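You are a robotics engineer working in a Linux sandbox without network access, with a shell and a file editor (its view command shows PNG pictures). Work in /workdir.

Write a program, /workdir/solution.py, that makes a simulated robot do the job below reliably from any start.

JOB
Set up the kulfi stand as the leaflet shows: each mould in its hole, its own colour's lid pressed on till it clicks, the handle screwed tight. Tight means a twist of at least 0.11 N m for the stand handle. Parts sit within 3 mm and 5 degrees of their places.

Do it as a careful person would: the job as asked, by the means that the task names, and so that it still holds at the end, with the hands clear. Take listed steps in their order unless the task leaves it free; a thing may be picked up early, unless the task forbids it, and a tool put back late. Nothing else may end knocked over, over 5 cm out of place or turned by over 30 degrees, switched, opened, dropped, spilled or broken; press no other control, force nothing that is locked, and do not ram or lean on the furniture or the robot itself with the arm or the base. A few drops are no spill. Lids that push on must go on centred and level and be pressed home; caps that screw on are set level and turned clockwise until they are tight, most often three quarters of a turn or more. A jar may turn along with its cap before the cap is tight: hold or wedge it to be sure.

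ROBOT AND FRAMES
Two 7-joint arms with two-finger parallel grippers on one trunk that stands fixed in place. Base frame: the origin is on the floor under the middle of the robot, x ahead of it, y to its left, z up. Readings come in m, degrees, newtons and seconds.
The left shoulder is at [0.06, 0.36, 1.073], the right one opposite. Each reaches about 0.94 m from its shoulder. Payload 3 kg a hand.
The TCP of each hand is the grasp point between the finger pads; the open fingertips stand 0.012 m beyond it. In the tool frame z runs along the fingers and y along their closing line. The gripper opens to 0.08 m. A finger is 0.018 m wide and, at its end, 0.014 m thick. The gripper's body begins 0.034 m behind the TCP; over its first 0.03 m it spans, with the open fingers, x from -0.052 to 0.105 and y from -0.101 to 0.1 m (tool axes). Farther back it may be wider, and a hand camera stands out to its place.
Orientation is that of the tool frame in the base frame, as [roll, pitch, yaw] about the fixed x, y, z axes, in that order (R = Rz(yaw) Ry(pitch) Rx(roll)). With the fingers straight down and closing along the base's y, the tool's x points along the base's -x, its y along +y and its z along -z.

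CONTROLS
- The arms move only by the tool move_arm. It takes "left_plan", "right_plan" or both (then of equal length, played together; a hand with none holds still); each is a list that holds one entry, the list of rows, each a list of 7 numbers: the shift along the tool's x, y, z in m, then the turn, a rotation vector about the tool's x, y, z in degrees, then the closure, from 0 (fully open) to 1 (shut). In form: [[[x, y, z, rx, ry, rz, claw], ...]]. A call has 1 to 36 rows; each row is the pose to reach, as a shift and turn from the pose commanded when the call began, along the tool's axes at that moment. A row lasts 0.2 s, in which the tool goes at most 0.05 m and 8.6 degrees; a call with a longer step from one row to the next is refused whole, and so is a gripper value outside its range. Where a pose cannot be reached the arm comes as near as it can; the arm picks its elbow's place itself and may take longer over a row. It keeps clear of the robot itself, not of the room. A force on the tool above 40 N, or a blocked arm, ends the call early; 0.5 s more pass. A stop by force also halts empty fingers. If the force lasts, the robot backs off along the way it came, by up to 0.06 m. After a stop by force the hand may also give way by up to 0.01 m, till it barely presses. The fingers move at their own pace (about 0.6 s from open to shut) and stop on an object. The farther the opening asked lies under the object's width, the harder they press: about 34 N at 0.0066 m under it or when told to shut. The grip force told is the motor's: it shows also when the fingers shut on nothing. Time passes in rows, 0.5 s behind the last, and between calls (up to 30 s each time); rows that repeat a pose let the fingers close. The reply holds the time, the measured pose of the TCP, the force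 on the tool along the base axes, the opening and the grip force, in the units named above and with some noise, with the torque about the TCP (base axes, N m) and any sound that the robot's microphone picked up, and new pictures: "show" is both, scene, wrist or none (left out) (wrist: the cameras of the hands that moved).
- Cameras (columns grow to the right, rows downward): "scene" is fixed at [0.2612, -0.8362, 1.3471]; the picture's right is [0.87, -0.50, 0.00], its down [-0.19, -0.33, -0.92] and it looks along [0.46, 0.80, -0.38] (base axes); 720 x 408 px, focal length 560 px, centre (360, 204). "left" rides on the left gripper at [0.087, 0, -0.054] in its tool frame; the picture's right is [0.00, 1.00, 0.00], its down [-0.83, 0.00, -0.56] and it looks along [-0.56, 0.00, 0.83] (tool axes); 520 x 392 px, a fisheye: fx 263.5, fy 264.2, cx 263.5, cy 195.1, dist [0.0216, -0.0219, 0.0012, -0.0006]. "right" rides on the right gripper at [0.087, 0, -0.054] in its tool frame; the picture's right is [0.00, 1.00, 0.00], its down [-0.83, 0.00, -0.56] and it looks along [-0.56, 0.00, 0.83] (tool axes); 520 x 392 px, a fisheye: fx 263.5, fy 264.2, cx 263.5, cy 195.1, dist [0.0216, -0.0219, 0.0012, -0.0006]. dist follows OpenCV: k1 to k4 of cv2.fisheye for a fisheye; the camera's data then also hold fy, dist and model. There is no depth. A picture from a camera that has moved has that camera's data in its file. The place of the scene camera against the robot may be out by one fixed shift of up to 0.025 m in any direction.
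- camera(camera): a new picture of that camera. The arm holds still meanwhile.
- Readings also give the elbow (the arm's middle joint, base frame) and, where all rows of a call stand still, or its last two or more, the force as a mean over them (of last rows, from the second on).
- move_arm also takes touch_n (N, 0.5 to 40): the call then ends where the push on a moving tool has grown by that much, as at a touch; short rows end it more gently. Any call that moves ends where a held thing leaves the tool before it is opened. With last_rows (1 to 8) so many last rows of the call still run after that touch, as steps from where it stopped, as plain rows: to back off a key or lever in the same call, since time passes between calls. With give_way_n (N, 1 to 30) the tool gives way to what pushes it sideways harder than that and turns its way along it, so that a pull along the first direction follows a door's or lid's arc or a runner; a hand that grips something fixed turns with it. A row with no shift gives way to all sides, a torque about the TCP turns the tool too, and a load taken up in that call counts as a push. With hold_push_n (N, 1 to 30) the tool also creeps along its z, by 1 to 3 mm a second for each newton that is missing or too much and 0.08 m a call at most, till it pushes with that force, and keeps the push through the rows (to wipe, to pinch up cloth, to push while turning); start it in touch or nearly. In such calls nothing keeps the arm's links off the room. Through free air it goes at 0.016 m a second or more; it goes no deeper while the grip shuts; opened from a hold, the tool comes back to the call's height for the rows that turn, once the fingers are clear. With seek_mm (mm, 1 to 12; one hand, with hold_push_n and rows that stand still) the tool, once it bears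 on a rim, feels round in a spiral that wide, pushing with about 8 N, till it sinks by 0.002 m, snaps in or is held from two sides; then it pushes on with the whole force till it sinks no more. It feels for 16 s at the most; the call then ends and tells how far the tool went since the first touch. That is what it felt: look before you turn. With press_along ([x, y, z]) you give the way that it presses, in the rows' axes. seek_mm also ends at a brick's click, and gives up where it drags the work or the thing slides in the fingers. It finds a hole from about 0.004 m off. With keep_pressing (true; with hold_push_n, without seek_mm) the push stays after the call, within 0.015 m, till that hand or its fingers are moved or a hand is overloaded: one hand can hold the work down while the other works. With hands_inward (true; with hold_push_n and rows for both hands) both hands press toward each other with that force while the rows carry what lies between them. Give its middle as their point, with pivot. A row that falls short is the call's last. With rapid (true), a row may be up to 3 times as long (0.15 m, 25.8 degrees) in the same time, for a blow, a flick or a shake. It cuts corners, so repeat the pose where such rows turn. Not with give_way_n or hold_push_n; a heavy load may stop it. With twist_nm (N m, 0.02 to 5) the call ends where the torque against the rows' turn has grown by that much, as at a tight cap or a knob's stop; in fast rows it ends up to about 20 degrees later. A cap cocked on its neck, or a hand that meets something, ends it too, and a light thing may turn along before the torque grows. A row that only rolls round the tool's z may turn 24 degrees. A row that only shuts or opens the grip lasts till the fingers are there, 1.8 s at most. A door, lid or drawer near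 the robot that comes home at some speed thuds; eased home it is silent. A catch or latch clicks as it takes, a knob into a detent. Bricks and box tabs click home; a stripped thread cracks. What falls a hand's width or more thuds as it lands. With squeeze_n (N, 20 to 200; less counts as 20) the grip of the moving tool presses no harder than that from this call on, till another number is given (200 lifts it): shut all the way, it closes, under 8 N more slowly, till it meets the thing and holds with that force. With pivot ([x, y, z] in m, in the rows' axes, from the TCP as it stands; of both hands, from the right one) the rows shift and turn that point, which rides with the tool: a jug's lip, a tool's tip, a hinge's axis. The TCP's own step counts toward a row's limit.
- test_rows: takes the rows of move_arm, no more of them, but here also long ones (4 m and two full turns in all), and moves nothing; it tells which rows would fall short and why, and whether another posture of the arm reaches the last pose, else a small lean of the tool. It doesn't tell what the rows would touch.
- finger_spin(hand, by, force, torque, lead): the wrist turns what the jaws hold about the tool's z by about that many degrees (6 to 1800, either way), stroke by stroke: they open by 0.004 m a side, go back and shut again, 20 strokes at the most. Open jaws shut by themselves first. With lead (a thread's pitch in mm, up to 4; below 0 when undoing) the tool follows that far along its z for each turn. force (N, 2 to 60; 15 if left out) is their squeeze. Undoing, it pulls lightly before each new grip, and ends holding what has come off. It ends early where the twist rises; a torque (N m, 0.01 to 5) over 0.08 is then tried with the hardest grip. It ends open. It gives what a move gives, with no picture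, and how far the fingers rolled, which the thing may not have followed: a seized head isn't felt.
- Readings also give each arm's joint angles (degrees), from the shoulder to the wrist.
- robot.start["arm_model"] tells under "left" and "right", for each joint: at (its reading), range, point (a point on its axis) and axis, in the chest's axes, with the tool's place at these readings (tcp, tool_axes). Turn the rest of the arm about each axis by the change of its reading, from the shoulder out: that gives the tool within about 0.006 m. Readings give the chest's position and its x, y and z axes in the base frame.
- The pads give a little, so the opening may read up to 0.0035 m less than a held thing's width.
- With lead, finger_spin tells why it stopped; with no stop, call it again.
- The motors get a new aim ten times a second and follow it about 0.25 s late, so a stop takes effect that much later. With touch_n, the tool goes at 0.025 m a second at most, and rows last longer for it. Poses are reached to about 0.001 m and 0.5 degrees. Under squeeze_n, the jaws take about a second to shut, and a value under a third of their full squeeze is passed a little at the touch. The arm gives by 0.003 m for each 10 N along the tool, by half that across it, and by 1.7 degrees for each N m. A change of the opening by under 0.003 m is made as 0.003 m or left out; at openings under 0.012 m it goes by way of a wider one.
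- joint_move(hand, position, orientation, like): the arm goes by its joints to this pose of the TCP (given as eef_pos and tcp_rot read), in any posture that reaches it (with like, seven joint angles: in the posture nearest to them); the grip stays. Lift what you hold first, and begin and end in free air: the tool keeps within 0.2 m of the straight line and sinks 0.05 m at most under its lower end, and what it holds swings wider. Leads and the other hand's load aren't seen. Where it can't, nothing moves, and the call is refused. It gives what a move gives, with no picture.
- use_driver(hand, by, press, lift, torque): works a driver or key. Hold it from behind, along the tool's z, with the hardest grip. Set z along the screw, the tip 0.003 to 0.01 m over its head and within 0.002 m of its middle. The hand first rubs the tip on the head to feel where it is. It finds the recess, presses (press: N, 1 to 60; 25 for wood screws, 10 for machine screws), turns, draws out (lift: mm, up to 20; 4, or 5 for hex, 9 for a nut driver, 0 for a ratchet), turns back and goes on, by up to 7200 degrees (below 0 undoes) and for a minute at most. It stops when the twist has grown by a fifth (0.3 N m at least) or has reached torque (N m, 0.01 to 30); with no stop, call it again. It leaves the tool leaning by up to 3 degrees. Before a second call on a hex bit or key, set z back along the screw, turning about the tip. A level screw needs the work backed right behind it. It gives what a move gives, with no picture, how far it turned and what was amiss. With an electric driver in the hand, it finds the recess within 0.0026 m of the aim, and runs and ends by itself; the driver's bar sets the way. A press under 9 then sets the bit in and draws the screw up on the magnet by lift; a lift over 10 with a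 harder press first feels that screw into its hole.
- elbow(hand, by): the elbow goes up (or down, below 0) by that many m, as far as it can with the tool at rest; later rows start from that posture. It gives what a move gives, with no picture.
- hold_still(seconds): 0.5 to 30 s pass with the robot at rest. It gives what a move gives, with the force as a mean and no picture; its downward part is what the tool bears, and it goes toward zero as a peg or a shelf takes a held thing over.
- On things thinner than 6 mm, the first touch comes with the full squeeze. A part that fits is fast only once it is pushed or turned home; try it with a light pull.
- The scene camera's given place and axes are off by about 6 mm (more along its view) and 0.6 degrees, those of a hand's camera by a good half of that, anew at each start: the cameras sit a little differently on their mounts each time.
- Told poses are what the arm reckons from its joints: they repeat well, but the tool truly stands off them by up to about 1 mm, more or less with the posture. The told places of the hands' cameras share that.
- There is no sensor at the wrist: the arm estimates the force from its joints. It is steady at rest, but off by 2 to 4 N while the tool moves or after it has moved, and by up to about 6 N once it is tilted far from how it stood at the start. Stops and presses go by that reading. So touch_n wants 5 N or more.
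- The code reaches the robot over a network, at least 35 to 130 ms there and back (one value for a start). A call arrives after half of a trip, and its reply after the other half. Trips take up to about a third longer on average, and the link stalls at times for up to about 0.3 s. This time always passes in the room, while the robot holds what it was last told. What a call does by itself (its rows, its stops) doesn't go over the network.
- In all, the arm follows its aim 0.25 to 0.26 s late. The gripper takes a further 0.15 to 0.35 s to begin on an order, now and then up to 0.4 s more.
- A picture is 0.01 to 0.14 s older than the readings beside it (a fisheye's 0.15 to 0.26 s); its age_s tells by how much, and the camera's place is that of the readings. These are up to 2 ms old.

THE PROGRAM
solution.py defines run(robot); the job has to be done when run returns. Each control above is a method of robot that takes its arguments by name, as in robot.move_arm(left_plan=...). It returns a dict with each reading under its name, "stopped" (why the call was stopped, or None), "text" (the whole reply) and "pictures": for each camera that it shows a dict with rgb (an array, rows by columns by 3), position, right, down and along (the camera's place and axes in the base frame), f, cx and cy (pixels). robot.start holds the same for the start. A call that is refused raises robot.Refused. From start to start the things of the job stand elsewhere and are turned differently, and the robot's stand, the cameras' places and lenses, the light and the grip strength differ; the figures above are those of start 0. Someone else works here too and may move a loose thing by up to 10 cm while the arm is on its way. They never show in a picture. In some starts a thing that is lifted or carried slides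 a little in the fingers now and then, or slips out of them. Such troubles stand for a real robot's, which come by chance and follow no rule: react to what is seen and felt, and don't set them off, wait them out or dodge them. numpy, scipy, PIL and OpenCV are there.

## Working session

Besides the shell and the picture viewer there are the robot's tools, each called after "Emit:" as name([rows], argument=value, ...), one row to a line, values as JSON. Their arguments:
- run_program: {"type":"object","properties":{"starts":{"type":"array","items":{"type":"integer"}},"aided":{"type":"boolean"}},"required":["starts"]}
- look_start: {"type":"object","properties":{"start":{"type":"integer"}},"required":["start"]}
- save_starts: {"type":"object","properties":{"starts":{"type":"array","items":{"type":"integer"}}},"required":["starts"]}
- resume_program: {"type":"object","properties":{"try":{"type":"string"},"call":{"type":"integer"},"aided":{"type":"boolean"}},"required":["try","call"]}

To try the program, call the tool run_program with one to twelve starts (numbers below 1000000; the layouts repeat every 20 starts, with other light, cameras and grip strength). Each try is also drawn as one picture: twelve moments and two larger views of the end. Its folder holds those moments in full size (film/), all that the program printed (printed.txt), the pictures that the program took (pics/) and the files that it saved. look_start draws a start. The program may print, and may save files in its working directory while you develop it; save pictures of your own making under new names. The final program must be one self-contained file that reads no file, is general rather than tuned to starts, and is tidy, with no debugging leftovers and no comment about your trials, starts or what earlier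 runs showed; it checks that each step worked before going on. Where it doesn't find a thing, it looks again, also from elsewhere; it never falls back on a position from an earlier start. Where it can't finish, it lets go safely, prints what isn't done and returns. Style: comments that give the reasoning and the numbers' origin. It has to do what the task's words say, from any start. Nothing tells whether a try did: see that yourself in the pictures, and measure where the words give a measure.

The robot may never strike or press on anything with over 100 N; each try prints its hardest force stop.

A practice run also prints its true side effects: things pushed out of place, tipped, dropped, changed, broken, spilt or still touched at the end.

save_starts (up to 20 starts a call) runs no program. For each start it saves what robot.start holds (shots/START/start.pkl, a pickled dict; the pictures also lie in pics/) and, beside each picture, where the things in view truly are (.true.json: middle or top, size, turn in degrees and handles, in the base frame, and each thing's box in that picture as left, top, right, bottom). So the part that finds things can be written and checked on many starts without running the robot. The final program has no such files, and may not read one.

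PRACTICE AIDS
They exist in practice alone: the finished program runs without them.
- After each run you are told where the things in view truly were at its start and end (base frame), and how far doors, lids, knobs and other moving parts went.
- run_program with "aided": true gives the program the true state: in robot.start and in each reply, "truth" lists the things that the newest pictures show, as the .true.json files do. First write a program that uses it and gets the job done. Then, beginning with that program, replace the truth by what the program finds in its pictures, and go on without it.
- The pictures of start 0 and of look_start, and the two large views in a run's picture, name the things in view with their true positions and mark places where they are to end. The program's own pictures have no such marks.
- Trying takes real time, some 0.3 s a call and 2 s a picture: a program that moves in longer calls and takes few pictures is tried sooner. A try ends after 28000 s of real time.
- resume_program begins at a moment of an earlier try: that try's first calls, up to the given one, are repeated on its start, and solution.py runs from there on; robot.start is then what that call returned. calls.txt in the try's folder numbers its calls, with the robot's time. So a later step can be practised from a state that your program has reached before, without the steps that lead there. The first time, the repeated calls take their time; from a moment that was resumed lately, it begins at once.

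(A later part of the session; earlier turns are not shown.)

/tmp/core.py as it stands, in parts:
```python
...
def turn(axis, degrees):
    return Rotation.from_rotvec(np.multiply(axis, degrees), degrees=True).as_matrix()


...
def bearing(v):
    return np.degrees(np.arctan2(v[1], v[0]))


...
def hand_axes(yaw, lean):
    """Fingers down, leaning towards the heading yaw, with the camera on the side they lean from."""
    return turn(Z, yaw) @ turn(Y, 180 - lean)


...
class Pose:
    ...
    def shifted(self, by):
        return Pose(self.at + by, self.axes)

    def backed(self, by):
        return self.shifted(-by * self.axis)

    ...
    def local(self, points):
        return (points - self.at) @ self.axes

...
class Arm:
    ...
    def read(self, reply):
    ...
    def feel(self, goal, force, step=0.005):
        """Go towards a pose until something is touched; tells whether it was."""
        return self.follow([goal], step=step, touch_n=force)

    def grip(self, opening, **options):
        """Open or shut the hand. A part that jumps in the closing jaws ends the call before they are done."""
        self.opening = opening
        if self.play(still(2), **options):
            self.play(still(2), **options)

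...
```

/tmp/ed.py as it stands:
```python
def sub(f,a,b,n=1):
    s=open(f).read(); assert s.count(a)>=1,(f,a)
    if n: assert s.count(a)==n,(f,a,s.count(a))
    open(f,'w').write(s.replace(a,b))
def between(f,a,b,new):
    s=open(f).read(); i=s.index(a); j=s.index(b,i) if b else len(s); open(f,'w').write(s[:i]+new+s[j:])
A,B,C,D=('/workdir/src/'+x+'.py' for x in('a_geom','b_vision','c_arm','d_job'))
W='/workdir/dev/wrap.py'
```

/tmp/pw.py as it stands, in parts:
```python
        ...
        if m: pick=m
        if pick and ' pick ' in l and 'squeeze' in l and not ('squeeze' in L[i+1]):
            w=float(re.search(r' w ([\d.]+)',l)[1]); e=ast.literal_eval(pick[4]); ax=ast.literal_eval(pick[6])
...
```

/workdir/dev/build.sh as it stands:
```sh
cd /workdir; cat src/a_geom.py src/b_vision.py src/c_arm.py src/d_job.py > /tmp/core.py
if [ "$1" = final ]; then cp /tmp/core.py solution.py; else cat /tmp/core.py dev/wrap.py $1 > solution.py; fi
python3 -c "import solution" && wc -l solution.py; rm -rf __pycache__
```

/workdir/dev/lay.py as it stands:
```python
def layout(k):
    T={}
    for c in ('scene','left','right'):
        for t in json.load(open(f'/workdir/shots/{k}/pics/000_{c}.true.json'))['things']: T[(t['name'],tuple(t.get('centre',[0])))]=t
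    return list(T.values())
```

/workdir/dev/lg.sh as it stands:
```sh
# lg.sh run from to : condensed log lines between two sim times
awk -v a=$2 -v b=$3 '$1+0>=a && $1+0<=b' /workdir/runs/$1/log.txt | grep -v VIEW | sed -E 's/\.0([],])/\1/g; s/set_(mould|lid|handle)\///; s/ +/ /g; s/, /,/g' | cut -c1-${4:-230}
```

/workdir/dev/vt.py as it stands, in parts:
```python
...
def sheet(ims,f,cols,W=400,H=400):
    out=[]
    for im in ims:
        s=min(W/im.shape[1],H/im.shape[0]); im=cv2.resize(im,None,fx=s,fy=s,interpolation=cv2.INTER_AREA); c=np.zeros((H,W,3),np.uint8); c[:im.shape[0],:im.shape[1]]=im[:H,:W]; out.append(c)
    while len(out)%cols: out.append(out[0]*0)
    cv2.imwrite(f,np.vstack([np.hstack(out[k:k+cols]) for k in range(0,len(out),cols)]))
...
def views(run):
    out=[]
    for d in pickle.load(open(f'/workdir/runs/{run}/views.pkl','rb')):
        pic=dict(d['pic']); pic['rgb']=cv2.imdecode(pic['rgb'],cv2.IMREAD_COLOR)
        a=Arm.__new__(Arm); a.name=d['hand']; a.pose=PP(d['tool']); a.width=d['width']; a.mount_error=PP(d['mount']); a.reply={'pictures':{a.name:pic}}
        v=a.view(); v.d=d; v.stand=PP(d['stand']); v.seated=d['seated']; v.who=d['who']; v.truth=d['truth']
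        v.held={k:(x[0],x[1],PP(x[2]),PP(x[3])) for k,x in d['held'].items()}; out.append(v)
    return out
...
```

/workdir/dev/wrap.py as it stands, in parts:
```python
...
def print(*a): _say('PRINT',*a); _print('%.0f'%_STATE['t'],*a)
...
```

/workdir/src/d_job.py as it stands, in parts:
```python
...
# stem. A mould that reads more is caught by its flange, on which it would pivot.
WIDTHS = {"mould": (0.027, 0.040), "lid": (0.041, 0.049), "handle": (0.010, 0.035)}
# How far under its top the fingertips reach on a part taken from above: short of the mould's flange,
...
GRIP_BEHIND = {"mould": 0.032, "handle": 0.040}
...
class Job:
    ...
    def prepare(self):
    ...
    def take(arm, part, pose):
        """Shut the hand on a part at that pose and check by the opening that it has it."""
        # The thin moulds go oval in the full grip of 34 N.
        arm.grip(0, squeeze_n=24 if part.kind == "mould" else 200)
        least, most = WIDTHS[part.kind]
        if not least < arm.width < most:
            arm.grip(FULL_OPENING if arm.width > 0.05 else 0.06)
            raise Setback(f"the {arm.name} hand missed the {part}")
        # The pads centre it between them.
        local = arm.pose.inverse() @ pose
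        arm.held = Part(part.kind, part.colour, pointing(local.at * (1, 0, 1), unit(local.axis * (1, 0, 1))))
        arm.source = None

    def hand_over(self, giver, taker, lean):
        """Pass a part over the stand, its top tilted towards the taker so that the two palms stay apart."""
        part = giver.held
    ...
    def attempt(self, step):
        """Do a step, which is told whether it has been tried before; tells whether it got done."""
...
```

```bash
cd /workdir && python3 - <<'EOF'
exec(open('dev/vt.py').read())
V=views('017_start566')
ks=[k for k,v in enumerate(V) if 'measure_loose' in v.who][:3]; print(ks)
sheet([V[k].picture['rgb'][::-1,::-1,::-1] for k in (ks[0],ks[2])],'v/a.png',2,700,528)
EOF
sh dev/lg.sh 017_start566 30 37 190;  sh dev/lg.sh 017_start566 66 90 190
```

```text
[10, 14, 15]
 34.2 #14 l pick/close_in/measure_loose 10 [738,90.8,958.4] [179.8,0.3,-156.9] w 0.08 F [-0.4,-0.8,-0.2] T 0.02 q [28,39,-8,78,6,63,42] miss [0.4,0.3,-0.1]
 34.2 #14 PICK left mould pink merit 9.7 [24,0,0] [769.5,85.6,888.6] [0.99,-0.02,0.15] 
 35.5 #15 l pick 1 [737.1,91.6,938.8] [-179.9,0,-156.1] w 0.073 F [-0.8,-0.4,-0.6] T 0.01 q [28,40,-8,80,6,61,42] miss [0.2,0.4,0.2]
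 67.4 #28 l pick/close_in/measure_loose 4 {'touch_n': 10} [746.1,92.1,958.6] [-179.8,-0.2,-159.3] w 0.0798 F [-0.7,-0.6,0] T 0.0 q [26,40,-6,76,5,64,40] miss [-0.1,0.2,0.1]
 67.4 #28 PICK left mould pink merit 12.0 [21,0,0] [775.6,103.3,890.3] [0.92,0.36,0.17] 
 68.7 #29 l pick 1 [746.2,92.2,939.8] [179.9,-0.1,-158.8] w 0.0557 F [-1.2,0.3,-0.3] T 0.1 q [26,42,-6,76,5,62,40] miss [0,0.3,-0]
 71.3 #30 l pick 10 {'touch_n': 10} [746.4,91.5,889.9] [179.9,-0.1,-158.8] w 0.0557 F [-0.2,-0.4,-0.2] T 0.09 q [26,45,-6,78,5,57,40] miss [0.2,-0.4,0.1]
 73.3 #31 l pick 2 {'squeeze_n': 24} [746.4,91.5,889.8] [179.9,0,-158.7] w 0.0338 F [-0.3,-0.3,-0.1] T 0.17 q [26,45,-6,78,5,57,40]
 74.4 #32 l pick 3 [746,91.7,919.9] [179.9,-0.1,-158.7] w 0.0338 F [-0.3,-1.2,-1.5] T 0.01 q [26,43,-6,77,5,60,40] miss [-0.3,0,0]
 79.2 #33 l hand_over 20 [641.1,-72.1,1067.7] [179.3,44.4,89.7] w 0.0338 F [0.3,-0.2,-1.4] T -0.12 q [4,25,31,99,39,41,-85] miss [-0.5,-0.3,-0]
 83.2 #34 r hand_over 17 [641.2,-121.1,1127.6] [-179.4,45.6,-89.8] w 0.064 F [1,0,0.7] T 0.03 q [21,7,-10,108,52,65,-102] miss [0.5,-0,0.1]
 84.3 #35 l hand_over 3 [641.2,-71.6,1068.2] [179.4,44.3,89.9] w 0.0338 F [0.8,-0.4,-1.4] T -0.01 q [4,25,31,99,39,41,-85] miss [-0.2,0.3,0.5]
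 84.3 #35 HELD mould q 0.70 change [-0.4,1.9,1.4] [0.3,0.5,-1.5] | fit | prior 
 85.6 #36 r hand_over 1 [643.1,-110,1112.4] [178.8,46.5,-90] w 0.064 F [0.7,0.3,1.1] T -0.24 q [21,10,-9,107,54,65,-103] miss [-0.6,0.4,1.5]
 87.3 #37 r hand_over 6 {'touch_n': 10} [643.9,-95.7,1090] [178.5,46.4,-90.2] w 0.064 F [1.3,0,1.1] T -0.03 q [26,12,-13,108,56,64,-105] miss [0.8,-0.1,-0.7]
 89.8 #38 r hand_over 2 {'squeeze_n': 24} [642.8,-95.5,1089.8] [177.9,46.1,-90.5] w 0.0346 F [-2.1,0.8,0.6] T -0.2 q [26,12,-13,108,55,64,-104]
```

View /workdir/v/a.png

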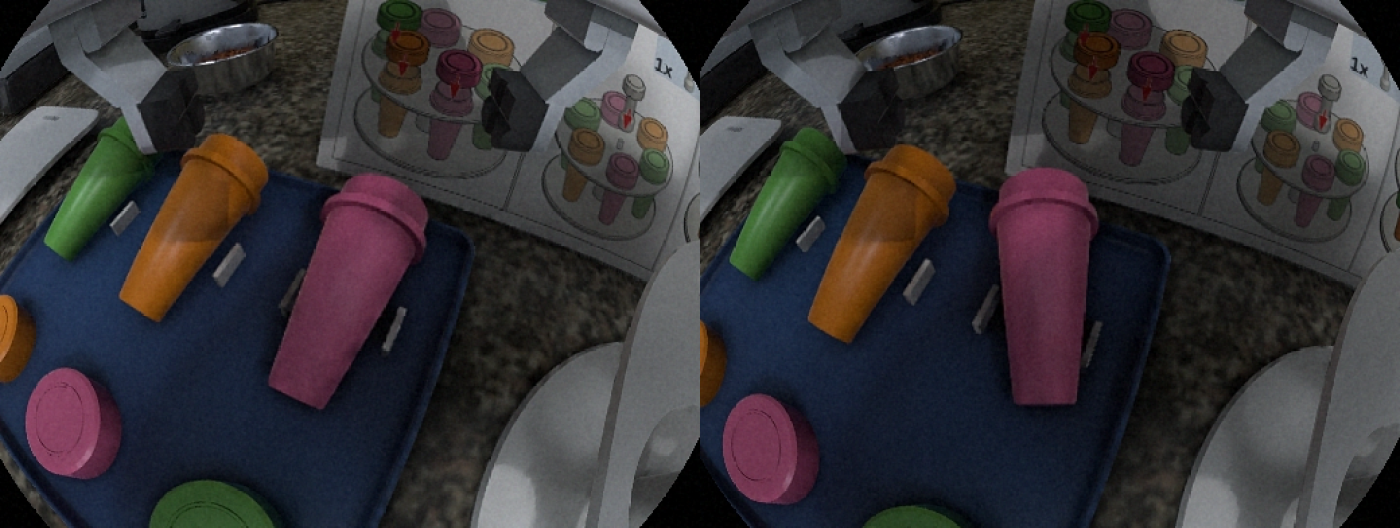

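```bash
cd /workdir && python3 - <<'EOF'
import glob,re,numpy as np
W=[]
for f in sorted(glob.glob('runs/01[2-7]_*/log.txt')):
    L=open(f).read().split('\n'); kind=None
    for i,l in enumerate(L):
        if 'HELD' in l: kind=l.split()[3]
        if ' hand_over ' in l and 'squeeze' in l and 'squeeze' not in L[i+1] and kind=='mould': W.append((float(re.search(r' w ([\d.]+)',l)[1])*1e3,f[5:17],l.split()[0]))
w=np.array([x[0] for x in W]); print(len(w),np.percentile(w,[0,5,50,95,99,100])); print(sorted(W)[-8:])
EOF
grep -n "def lying_grasps" -A18 src/d_job.py
```

```text
276 [34.    34.2   34.4   35.1   36.125 39.4  ]
[(35.4, '014_start308', '192.3'), (35.4, '017_start756', '191.5'), (35.5, '017_start524', '194.0'), (35.5, '017_start524', '58.2'), (35.7, '013_start216', '204.7'), (37.400000000000006, '017_start587', '291.8'), (39.4, '013_start200', '156.2'), (39.4, '013_start200', '59.2')]
53:def lying_grasps(part):
54-    """Ways of taking a lying part across its axis, with the camera over its lower end.
55-
56-    Square across, the 0.2 m palm would land on the stand's plate at the moulds next to it. So the
57-    hand may be rolled about the part, and skewed by as much as a mould can swivel between its
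58-    chocks (26 degrees): the closing pads then turn it square about its middle.
59-    """
60-    middle, grasps = part.pose.backed(0.044).at, []
61-    for skew, roll, lean in product(range(-25, 26, 5), (-14, -7, 0, 7, 14), (0, 10, 20)):
62-        axis = turn(Z, skew) @ part.pose.axis
63-        squared = pointing(middle + 0.044 * axis, axis)
64-        tool = Pose(squared.backed(GRIP_BEHIND[part.kind]).at, turn(axis, roll) @ hand_axes(bearing(axis), lean))
65-        # The TCP stays a little over the axis, which keeps the fingertips off the chocks.
66-        grasps.append(Grasp(tool.backed(0.005 + abs(roll) / 7000), squared, 0.056 + abs(skew) / 1500,
67-                            1.2e-4 * abs(skew) + 2e-4 * abs(roll) + 5e-5 * abs(lean - 10)))
68-    return grasps
69-
70-
71-def seating_grasps(part, home, azimuth):
```

```bash
cd /workdir && cat > /tmp/e22.py <<'EOF'
import sys; sys.path.insert(0,'/tmp')
from ed import *
sub(D,'''        tool = Pose(squared.backed(GRIP_BEHIND[part.kind]).at, turn(axis, roll) @ hand_axes(bearing(axis), lean))
''','''        # Skewed by 25 degrees, a mould's flange comes 8 mm nearer to one pad, which must not catch it.
        behind = GRIP_BEHIND[part.kind] + 0.008 * abs(skew) / 25
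        tool = Pose(squared.backed(behind).at, turn(axis, roll) @ hand_axes(bearing(axis), lean))
''')
sub(D,'"mould": (0.027, 0.040)','"mould": (0.027, 0.037)')
EOF
python3 /tmp/e22.py && cat > dev/part.py <<'EOF'

# ======================= development: only the two moulds next to the stand
def _work(self):
    self.attempt(lambda again: self.prepare())
    for hole in (0,3): self.attempt(partial(self.fill,"mould",hole))
Job.work=_work
Job.not_done=lambda s:['rest']
EOF
sh dev/build.sh dev/part.py
```

```text
1483 solution.py
```

Emit:
run_program(starts=[566,608,524,650,300,734], aided=true)

```text
start 566: the program ran to its end; ended at 119 s after 51 calls; force stops 0; side effects: none; picture: runs/018_start566/film.png
truly, at the start (base frame, m): kulfi stand middle [0.681, -0.074, 0.907], turned -86.0 degrees; green kulfi mould middle [0.731, 0.247, 0.882], turned -89.0 degrees; orange kulfi mould middle [0.73, 0.167, 0.882], turned -89.0 degrees; pink kulfi mould middle [0.728, 0.087, 0.882], turned -89.0 degrees; green kulfi mould middle [0.725, -0.318, 0.882], turned -91.0 degrees; orange kulfi mould middle [0.72, -0.398, 0.882], turned -91.0 degrees; pink kulfi mould middle [0.729, -0.238, 0.882], turned -91.0 degrees; green mould lid middle [0.624, 0.089, 0.873], turned 179.0 degrees; orange mould lid middle [0.627, 0.249, 0.873], turned 179.0 degrees; pink mould lid middle [0.625, 0.169, 0.873], turned 179.0 degrees; green mould lid middle [0.62, -0.312, 0.873], turned 177.0 degrees; orange mould lid middle [0.616, -0.392, 0.873], turned 177.0 degrees; pink mould lid middle [0.625, -0.232, 0.873], turned 177.0 degrees; stand handle middle [0.696, -0.498, 0.902], turned 170.0 degrees; kitchen scale tare button middle [0.614, 0.375, 0.879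], slid to -0.0 (shut 0.0, open 0.002); blue tray middle [0.687, 0.168, 0.866], turned -91.0 degrees
truly, at the end (base frame, m): kulfi stand middle [0.681, -0.074, 0.907], turned -86.0 degrees; green kulfi mould middle [0.734, 0.233, 0.882], turned -86.0 degrees; orange kulfi mould middle [0.733, 0.153, 0.882], turned -87.0 degrees; pink kulfi mould middle [0.729, -0.041, 0.916], turned 104.0 degrees; green kulfi mould middle [0.725, -0.318, 0.882], turned -91.0 degrees; orange kulfi mould middle [0.72, -0.398, 0.882], turned -91.0 degrees; pink kulfi mould middle [0.63, -0.107, 0.916], turned 66.0 degrees; green mould lid middle [0.627, 0.081, 0.873], turned 179.0 degrees; orange mould lid middle [0.63, 0.242, 0.873], turned 179.0 degrees; pink mould lid middle [0.628, 0.162, 0.873], turned 179.0 degrees; green mould lid middle [0.62, -0.312, 0.873], turned 177.0 degrees; orange mould lid middle [0.616, -0.392, 0.873], turned 177.0 degrees; pink mould lid middle [0.625, -0.232, 0.873], turned 177.0 degrees; stand handle middle [0.696, -0.498, 0.902], turned 170.0 degrees; grey tray middle [0.682, -0.315, 0.866], turned -93.0 degrees; kulfi stand leaflet middle [0.905, -0.07, 0.993], turned -90.0 degrees
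truly, parts that move: kitchen scale tare button slides from 0 (shut) to 2 (open) mm: -0 at the start, -0 to -0 on the way, -0 at the end
119 Not done: rest.

start 608: the program ran to its end; ended at 117 s after 51 calls; force stops 0; side effects: none; picture: runs/018_start608/film.png
truly, at the start (base frame, m): kulfi stand middle [0.695, 0.03, 0.907], turned -90.0 degrees; green kulfi mould middle [0.718, 0.353, 0.882], turned -88.0 degrees; orange kulfi mould middle [0.718, 0.273, 0.882], turned -88.0 degrees; pink kulfi mould middle [0.718, 0.193, 0.882], turned -88.0 degrees; green kulfi mould middle [0.722, -0.205, 0.882], turned -88.0 degrees; orange kulfi mould middle [0.721, -0.285, 0.882], turned -88.0 degrees; pink kulfi mould middle [0.722, -0.125, 0.882], turned -88.0 degrees; green mould lid middle [0.614, 0.193, 0.873], turned 180.0 degrees; orange mould lid middle [0.614, 0.353, 0.873], turned 180.0 degrees; pink mould lid middle [0.614, 0.273, 0.873], turned 180.0 degrees; green mould lid middle [0.617, -0.203, 0.873], turned 179.0 degrees; orange mould lid middle [0.616, -0.283, 0.873], turned 179.0 degrees; pink mould lid middle [0.618, -0.123, 0.873], turned 179.0 degrees; stand handle middle [0.717, -0.414, 0.902], turned -149.0 degrees; grey tray middle [0.679, -0.204, 0.866], turned -91.0 degrees; handle holder middle [0.717, -0.414, 0.869], turned -59.0 degrees
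truly, at the end (base frame, m): kulfi stand middle [0.695, 0.03, 0.907], turned -90.0 degrees; green kulfi mould middle [0.719, 0.356, 0.882], turned -88.0 degrees; orange kulfi mould middle [0.718, 0.262, 0.882], turned -87.0 degrees; pink kulfi mould middle [0.642, -0.001, 0.916], turned 109.0 degrees; green kulfi mould middle [0.722, -0.204, 0.882], turned -88.0 degrees; orange kulfi mould middle [0.721, -0.285, 0.882], turned -88.0 degrees; pink kulfi mould middle [0.746, 0.06, 0.916], turned 67.0 degrees; green mould lid middle [0.613, 0.19, 0.873], turned 180.0 degrees; orange mould lid middle [0.614, 0.35, 0.873], turned 180.0 degrees; pink mould lid middle [0.614, 0.27, 0.873], turned 180.0 degrees; green mould lid middle [0.617, -0.203, 0.873], turned 179.0 degrees; orange mould lid middle [0.616, -0.283, 0.873], turned 179.0 degrees; pink mould lid middle [0.618, -0.123, 0.873], turned 179.0 degrees; stand handle middle [0.717, -0.414, 0.902], turned -149.0 degrees; blue tray middle [0.676, 0.269, 0.866], turned -90.0 degrees; grey tray middle [0.679, -0.204, 0.866], turned -91.0 degrees
truly, parts that move: kitchen scale tare button slides from 0 (shut) to 2 (open) mm: -0 at the start, -0 to -0 on the way, -0 at the end
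117 Not done: rest.

start 524: the program ran to its end; ended at 120 s after 51 calls; force stops 0; side effects: none; picture: runs/018_start524/film.png
truly, at the start (base frame, m): kulfi stand middle [0.69, 0.033, 0.907], turned -96.0 degrees; green kulfi mould middle [0.722, 0.363, 0.882], turned -89.0 degrees; orange kulfi mould middle [0.72, 0.283, 0.882], turned -89.0 degrees; pink kulfi mould middle [0.717, 0.203, 0.882], turned -89.0 degrees; green kulfi mould middle [0.729, -0.209, 0.882], turned -86.0 degrees; orange kulfi mould middle [0.731, -0.289, 0.882], turned -86.0 degrees; pink kulfi mould middle [0.728, -0.129, 0.882], turned -86.0 degrees; green mould lid middle [0.613, 0.206, 0.873], turned 178.0 degrees; orange mould lid middle [0.618, 0.366, 0.873], turned 178.0 degrees; pink mould lid middle [0.615, 0.286, 0.873], turned 178.0 degrees; green mould lid middle [0.625, -0.211, 0.873], turned -179.0 degrees; orange mould lid middle [0.626, -0.291, 0.873], turned -179.0 degrees; pink mould lid middle [0.623, -0.131, 0.873], turned -179.0 degrees; stand handle middle [0.688, -0.403, 0.902], turned 162.0 degrees; grey tray middle [0.687, -0.21, 0.866], turned -89.0 degrees; blue tray middle [0.677, 0.284, 0.866], turned -92.0 degrees
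truly, at the end (base frame, m): kulfi stand middle [0.689, 0.033, 0.907], turned -96.0 degrees; green kulfi mould middle [0.722, 0.35, 0.882], turned -88.0 degrees; orange kulfi mould middle [0.72, 0.276, 0.882], turned -90.0 degrees; pink kulfi mould middle [0.634, 0.007, 0.916], turned 131.0 degrees; green kulfi mould middle [0.73, -0.201, 0.882], turned -86.0 degrees; orange kulfi mould middle [0.731, -0.282, 0.882], turned -86.0 degrees; pink kulfi mould middle [0.743, 0.058, 0.916], turned 109.0 degrees; green mould lid middle [0.613, 0.202, 0.873], turned 178.0 degrees; orange mould lid middle [0.619, 0.362, 0.873], turned 178.0 degrees; pink mould lid middle [0.616, 0.282, 0.873], turned 178.0 degrees; green mould lid middle [0.625, -0.207, 0.873], turned -178.0 degrees; orange mould lid middle [0.627, -0.286, 0.873], turned -179.0 degrees; pink mould lid middle [0.624, -0.127, 0.873], turned -179.0 degrees; stand handle middle [0.688, -0.403, 0.902], turned 162.0 degrees; blue tray middle [0.678, 0.279, 0.866], turned -92.0 degrees; kitchen scale tare button middle [0.614, 0.475, 0.879], slid to -0.0 (shut 0.0, open 0.002)
truly, parts that move: kitchen scale tare button slides from 0 (shut) to 2 (open) mm: -0 at the start, -0 to -0 on the way, -0 at the end
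120 Not done: rest.

start 650: the program ran to its end; ended at 122 s after 51 calls; force stops 0; side effects: none; picture: runs/018_start650/film.png
truly, at the start (base frame, m): kulfi stand middle [0.682, -0.085, 0.907], turned -96.0 degrees; green kulfi mould middle [0.733, 0.26, 0.882], turned -88.0 degrees; orange kulfi mould middle [0.733, 0.18, 0.882], turned -88.0 degrees; pink kulfi mould middle [0.733, 0.1, 0.882], turned -88.0 degrees; green kulfi mould middle [0.723, -0.329, 0.882], turned -87.0 degrees; orange kulfi mould middle [0.724, -0.409, 0.882], turned -87.0 degrees; pink kulfi mould middle [0.722, -0.249, 0.882], turned -87.0 degrees; green mould lid middle [0.628, 0.1, 0.873], turned 180.0 degrees; orange mould lid middle [0.628, 0.26, 0.873], turned 180.0 degrees; pink mould lid middle [0.628, 0.18, 0.873], turned 180.0 degrees; green mould lid middle [0.619, -0.33, 0.873], turned -179.0 degrees; orange mould lid middle [0.62, -0.41, 0.873], turned -179.0 degrees; pink mould lid middle [0.617, -0.25, 0.873], turned -179.0 degrees; stand handle middle [0.718, -0.514, 0.902], turned 169.0 degrees; grey tray middle [0.68, -0.329, 0.866], turned -89.0 degrees; blue tray middle [0.69, 0.18, 0.866], turned -90.0 degrees
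truly, at the end (base frame, m): kulfi stand middle [0.682, -0.085, 0.907], turned -96.0 degrees; green kulfi mould middle [0.732, 0.26, 0.882], turned -87.0 degrees; orange kulfi mould middle [0.732, 0.18, 0.882], turned -87.0 degrees; pink kulfi mould middle [0.736, -0.061, 0.916], turned 130.0 degrees; green kulfi mould middle [0.723, -0.327, 0.882], turned -86.0 degrees; orange kulfi mould middle [0.724, -0.407, 0.882], turned -86.0 degrees; pink kulfi mould middle [0.626, -0.108, 0.916], turned 67.0 degrees; green mould lid middle [0.628, 0.1, 0.873], turned 180.0 degrees; orange mould lid middle [0.628, 0.26, 0.873], turned 180.0 degrees; pink mould lid middle [0.628, 0.18, 0.873], turned 180.0 degrees; green mould lid middle [0.619, -0.329, 0.873], turned -179.0 degrees; orange mould lid middle [0.62, -0.409, 0.873], turned -179.0 degrees; pink mould lid middle [0.617, -0.249, 0.873], turned -179.0 degrees; stand handle middle [0.718, -0.514, 0.902], turned 169.0 degrees; grey tray middle [0.68, -0.328, 0.866], turned -89.0 degrees; kulfi stand leaflet middle [0.905, -0.07, 0.993], turned -90.0 degrees
122 Not done: rest.

start 300: the program ran to its end; ended at 183 s after 77 calls; force stops 0; side effects: none; picture: runs/018_start300/film.png
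truly, at the start (base frame, m): kulfi stand middle [0.744, -0.002, 0.907], turned -90.0 degrees; green kulfi mould middle [0.782, 0.31, 0.882], turned -88.0 degrees; orange kulfi mould middle [0.782, 0.23, 0.882], turned -88.0 degrees; pink kulfi mould middle [0.782, 0.15, 0.882], turned -88.0 degrees; green kulfi mould middle [0.772, -0.273, 0.882], turned -87.0 degrees; orange kulfi mould middle [0.773, -0.353, 0.882], turned -87.0 degrees; pink kulfi mould middle [0.772, -0.193, 0.882], turned -87.0 degrees; green mould lid middle [0.678, 0.15, 0.873], turned 180.0 degrees; orange mould lid middle [0.678, 0.31, 0.873], turned -180.0 degrees; pink mould lid middle [0.678, 0.23, 0.873], turned 180.0 degrees; green mould lid middle [0.668, -0.274, 0.873], turned -180.0 degrees; orange mould lid middle [0.668, -0.354, 0.873], turned -180.0 degrees; pink mould lid middle [0.668, -0.194, 0.873], turned -180.0 degrees; stand handle middle [0.764, -0.475, 0.902], turned -178.0 degrees; kitchen scale tare button middle [0.664, 0.425, 0.879], slid to -0.0 (shut 0.0, open 0.002); blue tray middle [0.74, 0.23, 0.866], turned -90.0 degrees
truly, at the end (base frame, m): kulfi stand middle [0.743, -0.001, 0.907], turned -89.0 degrees; green kulfi mould middle [0.783, 0.298, 0.882], turned -87.0 degrees; orange kulfi mould middle [0.783, 0.224, 0.882], turned -88.0 degrees; pink kulfi mould middle [0.69, -0.032, 0.916], turned 130.0 degrees; green kulfi mould middle [0.772, -0.274, 0.882], turned -87.0 degrees; orange kulfi mould middle [0.772, -0.354, 0.882], turned -87.0 degrees; pink kulfi mould middle [0.793, 0.03, 0.916], turned 79.0 degrees; green mould lid middle [0.678, 0.146, 0.873], turned 179.0 degrees; orange mould lid middle [0.679, 0.306, 0.873], turned 179.0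 degrees; pink mould lid middle [0.678, 0.226, 0.873], turned 179.0 degrees; green mould lid middle [0.668, -0.274, 0.873], turned -180.0 degrees; orange mould lid middle [0.668, -0.354, 0.873], turned -180.0 degrees; pink mould lid middle [0.668, -0.194, 0.873], turned -180.0 degrees; stand handle middle [0.764, -0.475, 0.902], turned -178.0 degrees; kitchen scale tare button middle [0.664, 0.425, 0.879], slid to -0.0 (shut 0.0, open 0.002); blue tray middle [0.74, 0.225, 0.866], turned -90.0 degrees
truly, parts that move: kitchen scale tare button slides from 0 (shut) to 2 (open) mm: -0 at the start, -0 to -0 on the way, -0 at the end
60 Setback: the left hand missed the pink mould.
183 Not done: rest.

start 734: the program ran to its end; ended at 120 s after 51 calls; force stops 0; side effects: none; picture: runs/018_start734/film.png
truly, at the start (base frame, m): kulfi stand middle [0.645, 0.08, 0.907], turned -90.0 degrees; green kulfi mould middle [0.674, 0.4, 0.882], turned -90.0 degrees; orange kulfi mould middle [0.671, 0.32, 0.882], turned -90.0 degrees; pink kulfi mould middle [0.667, 0.24, 0.882], turned -90.0 degrees; green kulfi mould middle [0.68, -0.158, 0.882], turned -86.0 degrees; orange kulfi mould middle [0.682, -0.238, 0.882], turned -86.0 degrees; pink kulfi mould middle [0.678, -0.078, 0.882], turned -86.0 degrees; green mould lid middle [0.563, 0.244, 0.873], turned 178.0 degrees; orange mould lid middle [0.57, 0.404, 0.873], turned 178.0 degrees; pink mould lid middle [0.567, 0.324, 0.873], turned 178.0 degrees; green mould lid middle [0.575, -0.16, 0.873], turned -179.0 degrees; orange mould lid middle [0.577, -0.24, 0.873], turned -179.0 degrees; pink mould lid middle [0.573, -0.08, 0.873], turned -179.0 degrees; stand handle middle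 [0.665, -0.344, 0.902], turned 173.0 degrees; blue tray middle [0.628, 0.322, 0.866], turned -92.0 degrees; grey tray middle [0.637, -0.159, 0.866], turned -89.0 degrees
truly, at the end (base frame, m): kulfi stand middle [0.644, 0.08, 0.907], turned -89.0 degrees; green kulfi mould middle [0.674, 0.387, 0.882], turned -89.0 degrees; orange kulfi mould middle [0.67, 0.308, 0.882], turned -90.0 degrees; pink kulfi mould middle [0.591, 0.048, 0.916], turned 113.0 degrees; green kulfi mould middle [0.68, -0.156, 0.882], turned -86.0 degrees; orange kulfi mould middle [0.682, -0.236, 0.882], turned -86.0 degrees; pink kulfi mould middle [0.695, 0.11, 0.916], turned 94.0 degrees; green mould lid middle [0.562, 0.239, 0.873], turned 177.0 degrees; orange mould lid middle [0.571, 0.399, 0.873], turned 177.0 degrees; pink mould lid middle [0.567, 0.319, 0.873], turned 177.0 degrees; green mould lid middle [0.576, -0.159, 0.873], turned -179.0 degrees; orange mould lid middle [0.578, -0.239, 0.873], turned -179.0 degrees; pink mould lid middle [0.574, -0.079, 0.873], turned -179.0 degrees; stand handle middle [0.665, -0.344, 0.902], turned 173.0 degrees; blue tray middle [0.628, 0.316, 0.866], turned -93.0 degrees; kitchen scale tare button middle [0.564, 0.525, 0.879], slid to -0.0 (shut 0.0, open 0.002)
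truly, parts that move: kitchen scale tare button slides from 0 (shut) to 2 (open) mm: -0 at the start, -0 to -0 on the way, -0 at the end
120 Not done: rest.
```

```bash
cd /workdir && python3 /tmp/pw.py 018; for r in 566 524; do sh dev/lg.sh 018_start$r 33 43 170; done; sh dev/lg.sh 018_start300 36 61 170
```

```text
 35.7 #14 l _work/pick/close_in/measure_loose 10 [723,105.1,956.8] [-166.3,0.1,-158.8] w 0.08 F [-0.9,-0.5,-0.8] T 0.13 q [25,31,-6,95,19,47,29] miss [-0.3,0.6,-0.2]
 35.7 #14 PICK left mould pink merit 6.6 [21,-0,-14] [771.1,85.5,888.5] [0.99,-0.03,0.16] err [-0.3,-0.4,-0.3] tilt 81.0/81
 37.1 #15 l _work/pick 1 [726.4,100.7,937] [-166.3,0.1,-158.8] w 0.073 F [0.1,-1.4,-0.4] T 0.02 q [25,33,-6,94,19,45,29] miss [0.3,-0.1,-0.7]
 39.6 #16 l _work/pick 10 {'touch_n': 10} [731.1,89.9,889.2] [-166.3,0.1,-158.7] w 0.073 F [-0.9,-1.1,-0.3] T 0.1 q [25,39,-5,92,20,42,28] miss [0.4,0.1,0.1]
 41.8 #17 l _work/pick 2 {'squeeze_n': 24} [730.7,89.6,890.3] [-166,0.4,-158.7] w 0.0315 F [0,-0.8,1.5] T -0.01 q [25,38,-5,93,20,41,28]
 42.9 #18 l _work/pick 3 [728.1,96.3,918] [-166,0.4,-158.7] w 0.0315 F [-0.2,-0.5,-1.5] T -0.02 q [24,35,-5,94,20,43,28] miss [-0.1,-0.1,-0.3]
 35.0 #14 r _work/pick/close_in/measure_loose 10 [727.8,-149.6,956.5] [166.5,0.1,163.5] w 0.08 F [0.4,-1.1,-0.6] T 0.19 q [23,30,-9,96,21,49,19] miss [-0,-1.1,-0.8]
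 35.0 #14 PICK right mould pink merit 4.4 [-17,-0,14] [771.3,-128.7,888.6] [0.99,0.02,0.15] err [-0.1,-0.7,-0.2] tilt 81.1/81
 36.4 #15 r _work/pick 1 [728.4,-144.7,938.1] [166,0.3,163.5] w 0.0691 F [0.3,-1.5,-0.9] T 0.29 q [23,32,-8,96,22,47,18] miss [-0.6,-0.3,0.1]
 39.2 #16 r _work/pick 11 {'touch_n': 10} [732.6,-133.3,889.3] [166,0.3,163.5] w 0.0691 F [1.3,-1.1,-1.1] T 0.08 q [23,37,-7,95,23,42,17] miss [-0,-0.3,-0.2]
 41.8 #17 r _work/pick 2 {'squeeze_n': 24} [733.4,-133,890.7] [166.5,0.3,163.3] w 0.0319 F [0.3,-3.3,2.5] T 0.31 q [23,37,-7,94,23,43,18]
 42.8 #18 r _work/pick 2 [730.5,-140,918.2] [166.4,0.2,163.2] w 0.0319 F [-0.4,-1.1,-1.1] T 0.16 q [23,34,-8,96,22,45,19] miss [0.1,0,-0.3]
 36.4 #15 r _work/pick 1 [776,-196,937.4] [-179.7,-0.1,159.5] w 0.0688 F [-0.7,1.5,-1.3] T 0.04 q [17,42,-6,77,4,62,32] miss [-0.3,-0.9,-0.3]
 38.9 #16 r _work/pick 10 {'touch_n': 10} [775.7,-194.9,887.6] [179.9,0.2,159.4] w 0.0688 F [0.1,2.1,-0.6] T 0.16 q [17,45,-5,79,4,56,31] miss [-0.6,0.2,-0.1]
 41.3 #17 r _work/pick 2 {'squeeze_n': 24} [775.7,-194.8,887.7] [179.9,0.2,159.5] w 0.0322 F [0.1,1.1,-0.9] T 0.09 q [17,45,-5,79,4,56,31]
 42.5 #18 r _work/pick 3 [775.5,-194.9,917.9] [179.9,0.2,159.5] w 0.0322 F [-1.1,2.2,-1.9] T -0.09 q [17,42,-5,78,4,59,31] miss [-0.4,0.1,0.2]
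 47.3 #19 r _work/hand_over 20 [704,-9,1062.9] [179.7,45.6,-89.9] w 0.0322 F [0,1.8,-1.7] T 0.14 q [-4,30,31,92,37,50,-90] miss [1.2,-0.7,0.9]
 51.5 #20 l _work/hand_over 18 [703.9,44.5,1128.7] [179.8,50.4,89.9] w 0.064 F [0.6,-1.4,1.6] T -0.06 q [11,22,6,91,53,62,-97] miss [-0,-0.1,-0.2]
 52.6 #21 r _work/hand_over 3 [703.6,-8.9,1062.7] [179.6,45.6,-90] w 0.0322 F [-0.8,2.2,0] T 0.03 q [-4,30,31,92,37,50,-90] miss [0.2,-0.3,0.2]
 52.6 #21 HELD mould q 0.84 change [-1.8,2.6,-0.9] [0.7,-0.6,-4.9] | fit err [-0.2,-1.1,-0.1] tilt 35.4/36 | prior err [-1.4,-2.2,-1.9] tilt 35.7/36 
 54.1 #22 l _work/hand_over 1 [698.8,33.2,1114.8] [173.9,50.3,88] w 0.064 F [1.7,-1.2,1.9] T -0.17 q [12,20,7,96,56,54,-100] miss [0,-0.2,0.3]
 55.9 #23 l _work/hand_over 6 {'touch_n': 10} [700.9,18.2,1093.8] [173.4,50.1,87.6] w 0.064 F [0.6,0.1,1.5] T -0.06 q [16,22,5,96,57,52,-102] miss [-0,-0.9,-0.3]
 58.2 #24 l _work/hand_over 2 {'squeeze_n': 24} [700.6,18.5,1093.6] [173.6,50.1,88.1] w 0.0396 F [0.5,0.2,1.2] T 0.04 q [16,22,5,96,57,52,-102]
 59.6 #25 l _work/hand_over 2 [700.6,18.5,1093.6] [173.6,50.1,88.1] w 0.0596 F [0.4,0.2,0.9] T -0.01 q [16,22,5,96,57,52,-102]
 59.6 #25 PRINT Setback: the left hand missed the pink mould.
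 60.6 #26 l _work/recover/withdraw 2 [696.2,57.1,1125.4] [173.6,50.1,88] w 0.0596 F [0.6,-1.2,1.4] T -0.06 q [13,17,4,98,56,56,-101] miss [-0.6,0.2,-0.5]
```

```bash
cd /workdir && sed -i "s/' pick ' in l/re.search(r'[ \/]pick ',l)/" /tmp/pw.py && python3 /tmp/pw.py 018; python3 - <<'EOF'
exec(open('/workdir/dev/vt.py').read())
ims=[]
for r,pat in (('018_start566','measure_loose'),('018_start300','hand_over')):
    V=views(r); ks=[k for k,v in enumerate(V) if pat in v.who][:2]
    ims+=[V[k].picture['rgb'][::-1,::-1,::-1] for k in ks]
sheet(ims,'/workdir/v/a.png',2,700,528)
EOF
```

```text
skew 0 7 n 2 w [33.7 33.8 34.2 34.7 34.8]
skew 7 13 n 5 w [33.4 33.5 33.8 34.  34.1]
skew 13 18 n 2 w [32.2 32.2 32.4 32.7 32.7]
skew 18 23 n 3 w [31.5 31.6 31.9 32.1 32.2]
skew 23 30 n 1 w [31.9 31.9 31.9 31.9 31.9]
start608 t40.0 r skew 2 lean 0 roll 14 room -0.0 w 34.8->34.8  q 0.83 change [0.1, -0.6, -1.0] [-0.1, -0.6, 0.3] | fit err F[-2.4, 0.7, 4.2]
start734 t41.1 r skew -8 lean 0 roll 14 room 2.6 w 34.1->34.1  q 0.87 change [-0.4, 2.3, -0.7] [0.8, 0.6, -5.0] | fit err  F[-2.5, 0.9, 3.3]
start608 t82.9 l skew 8 lean 0 roll -14 room 2.4 w 33.9->33.9  q 0.78 change [0.3, -2.7, -0.1] [-0.9, 1.0, 5.9] | fit err  F[0.4, -0.4, 0.3]
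start734 t85.3 l skew 7 lean 0 roll -14 room 2.6 w 33.8->33.8  q 0.89 change [1.1, -2.8, -0.6] [-1.0, 0.2, 6.5] | fit err  F[-0.3, -0.5, -1.5]
start300 t148.8 l skew 13 lean 0 roll -14 room 1.8 w 33.7->33.7  q 0.71 change [3.4, -3.2, -0.2] [-0.9, 2.3, 5.8] | fit err  F[0.2, -0.3, 3.2]
start300 t103.9 r skew -0 lean -0 roll 0 room 12.0 w 33.7->32.2  q 0.78 change [-7.0, -0.5, -0.3] [-0.1, -1.9, 1.0] | fit er F[-1.4, 2.4, 0.0]
start524 t85.8 l skew 13 lean 0 roll -14 room 4.7 w 33.4->33.4  q 0.94 change [-1.0, -1.4, -0.4] [-0.5, 0.6, 3.4] | fit err F[1.1, 0.3, 1.3]
start650 t87.6 r skew -13 lean 0 roll 14 room 4.7 w 32.7->32.7  q 0.92 change [0.0, -1.3, -3.8] [-0.5, -2.4, 3.3] | fit err F[-0.1, 1.8, 2.8]
start650 t42.5 l skew 15 lean -0 roll 0 room 12.0 w 32.2->32.2  q 0.85 change [-4.0, -0.2, 0.4] [-0.0, 0.6, 0.0] | fit err  F[-0.4, 0.5, 1.1]
start300 t41.3 r skew -20 lean -0 roll 0 room 12.0 w 32.2->32.2  q 0.84 change [-1.8, 2.6, -0.9] [0.7, -0.6, -4.9] | fit err F[0.1, 1.1, -0.9]
start566 t85.4 r skew -25 lean -0 roll 0 room 12.0 w 31.9->31.9  q 0.74 change [-0.6, 3.8, -2.7] [0.8, -3.6, -5.1] | fit err F[0.7, -1.0, 0.5]
start524 t41.8 r skew -18 lean 0 roll 14 room 4.4 w 31.9->31.9  q 0.90 change [-4.8, -3.8, -1.5] [-1.0, 1.7, 6.6] | fit err F[0.3, -3.3, 2.5]
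start566 t41.8 l skew 23 lean 0 roll -14 room 6.6 w 31.5->31.5  q 0.76 change [-0.0, 2.8, -9.9] [0.4, -6.2, -2.4] | fit err F[0.0, -0.8, 1.5]
```

View /workdir/v/a.png

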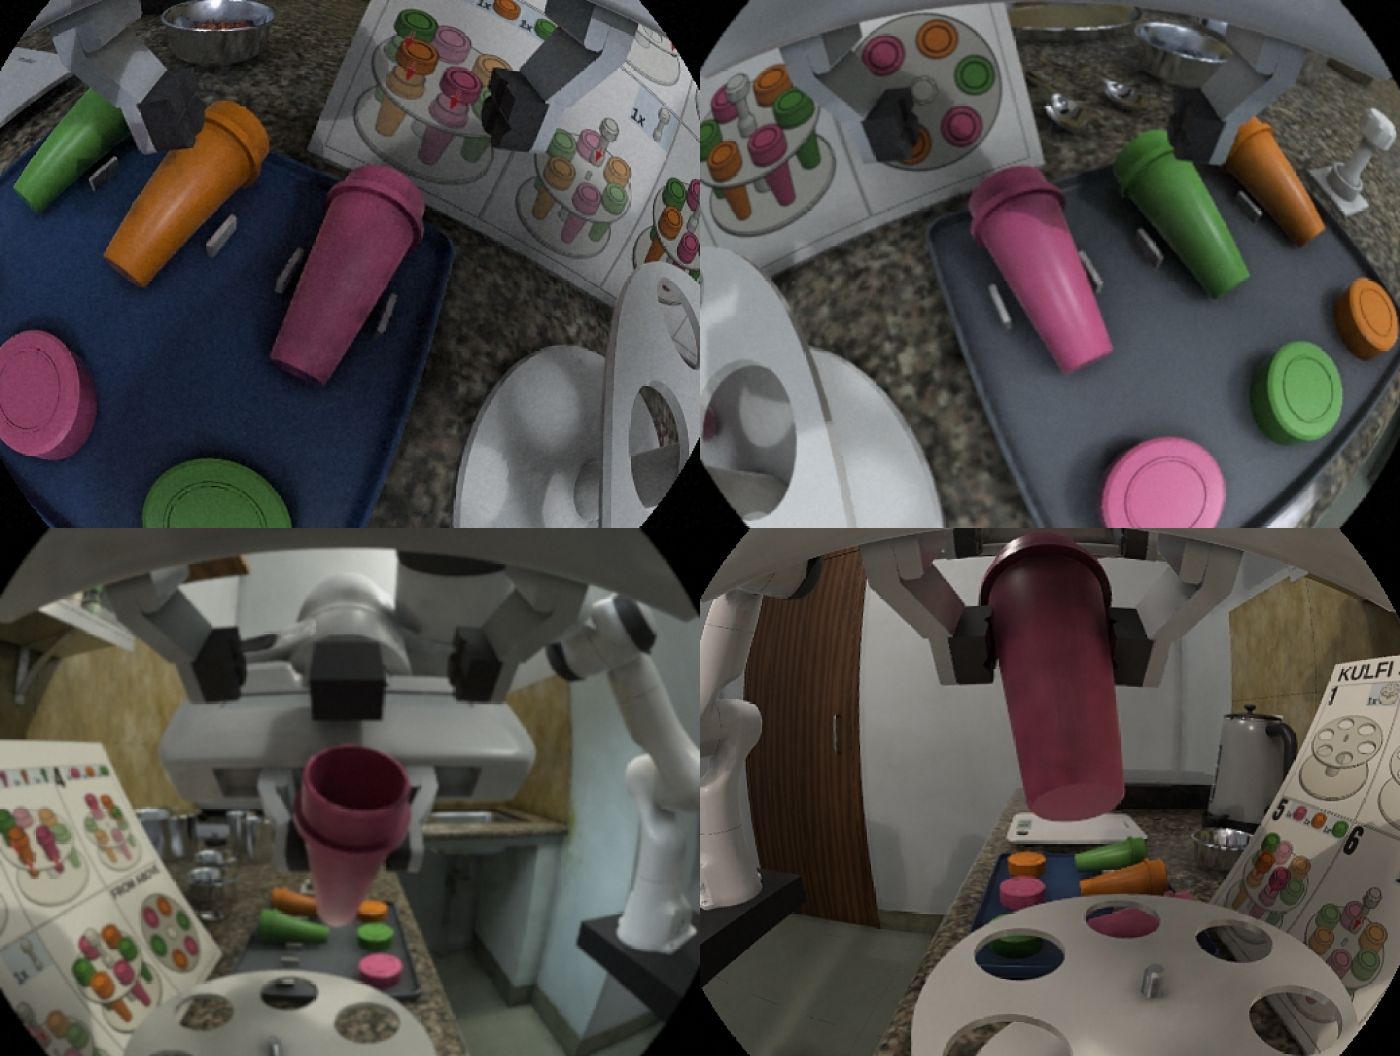

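```bash
cd /workdir && cat > /tmp/e23.py <<'EOF'
import sys; sys.path.insert(0,'/tmp')
from ed import *
sub(D,'''        # Skewed by 25 degrees, a mould's flange comes 8 mm nearer to one pad, which must not catch it.
        behind = GRIP_BEHIND[part.kind] + 0.008 * abs(skew) / 25
        tool = Pose(squared.backed(behind).at, turn(axis, roll) @ hand_axes(bearing(axis), lean))
''','''        tool = Pose(squared.backed(GRIP_BEHIND[part.kind]).at, turn(axis, roll) @ hand_axes(bearing(axis), lean))
''')
sub(D,'''        least, most = WIDTHS[part.kind]
        if not least < arm.width < most:
''','''        least, most = WIDTHS[part.kind]
        if part.kind == "mould" and most < arm.width < 0.046:
            # A pad has caught the flange, so the hand shuts again farther from it. On the neck a little
            # will do; a lying mould has been drawn some 7 mm along by its flange as the pads turned it.
            on_neck = pose.local(arm.pose.at)[2] > -0.015
            arm.grip(0.052)
            arm.feel(arm.aim.shifted((0.003 if on_neck else -0.007) * pose.axis), 10)
            arm.grip(0)
            pose = pose if on_neck else pose.backed(0.007)
        if not least < arm.width < most:
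''')
EOF
python3 /tmp/e23.py && sh dev/build.sh dev/part.py
```

```text
1489 solution.py
```

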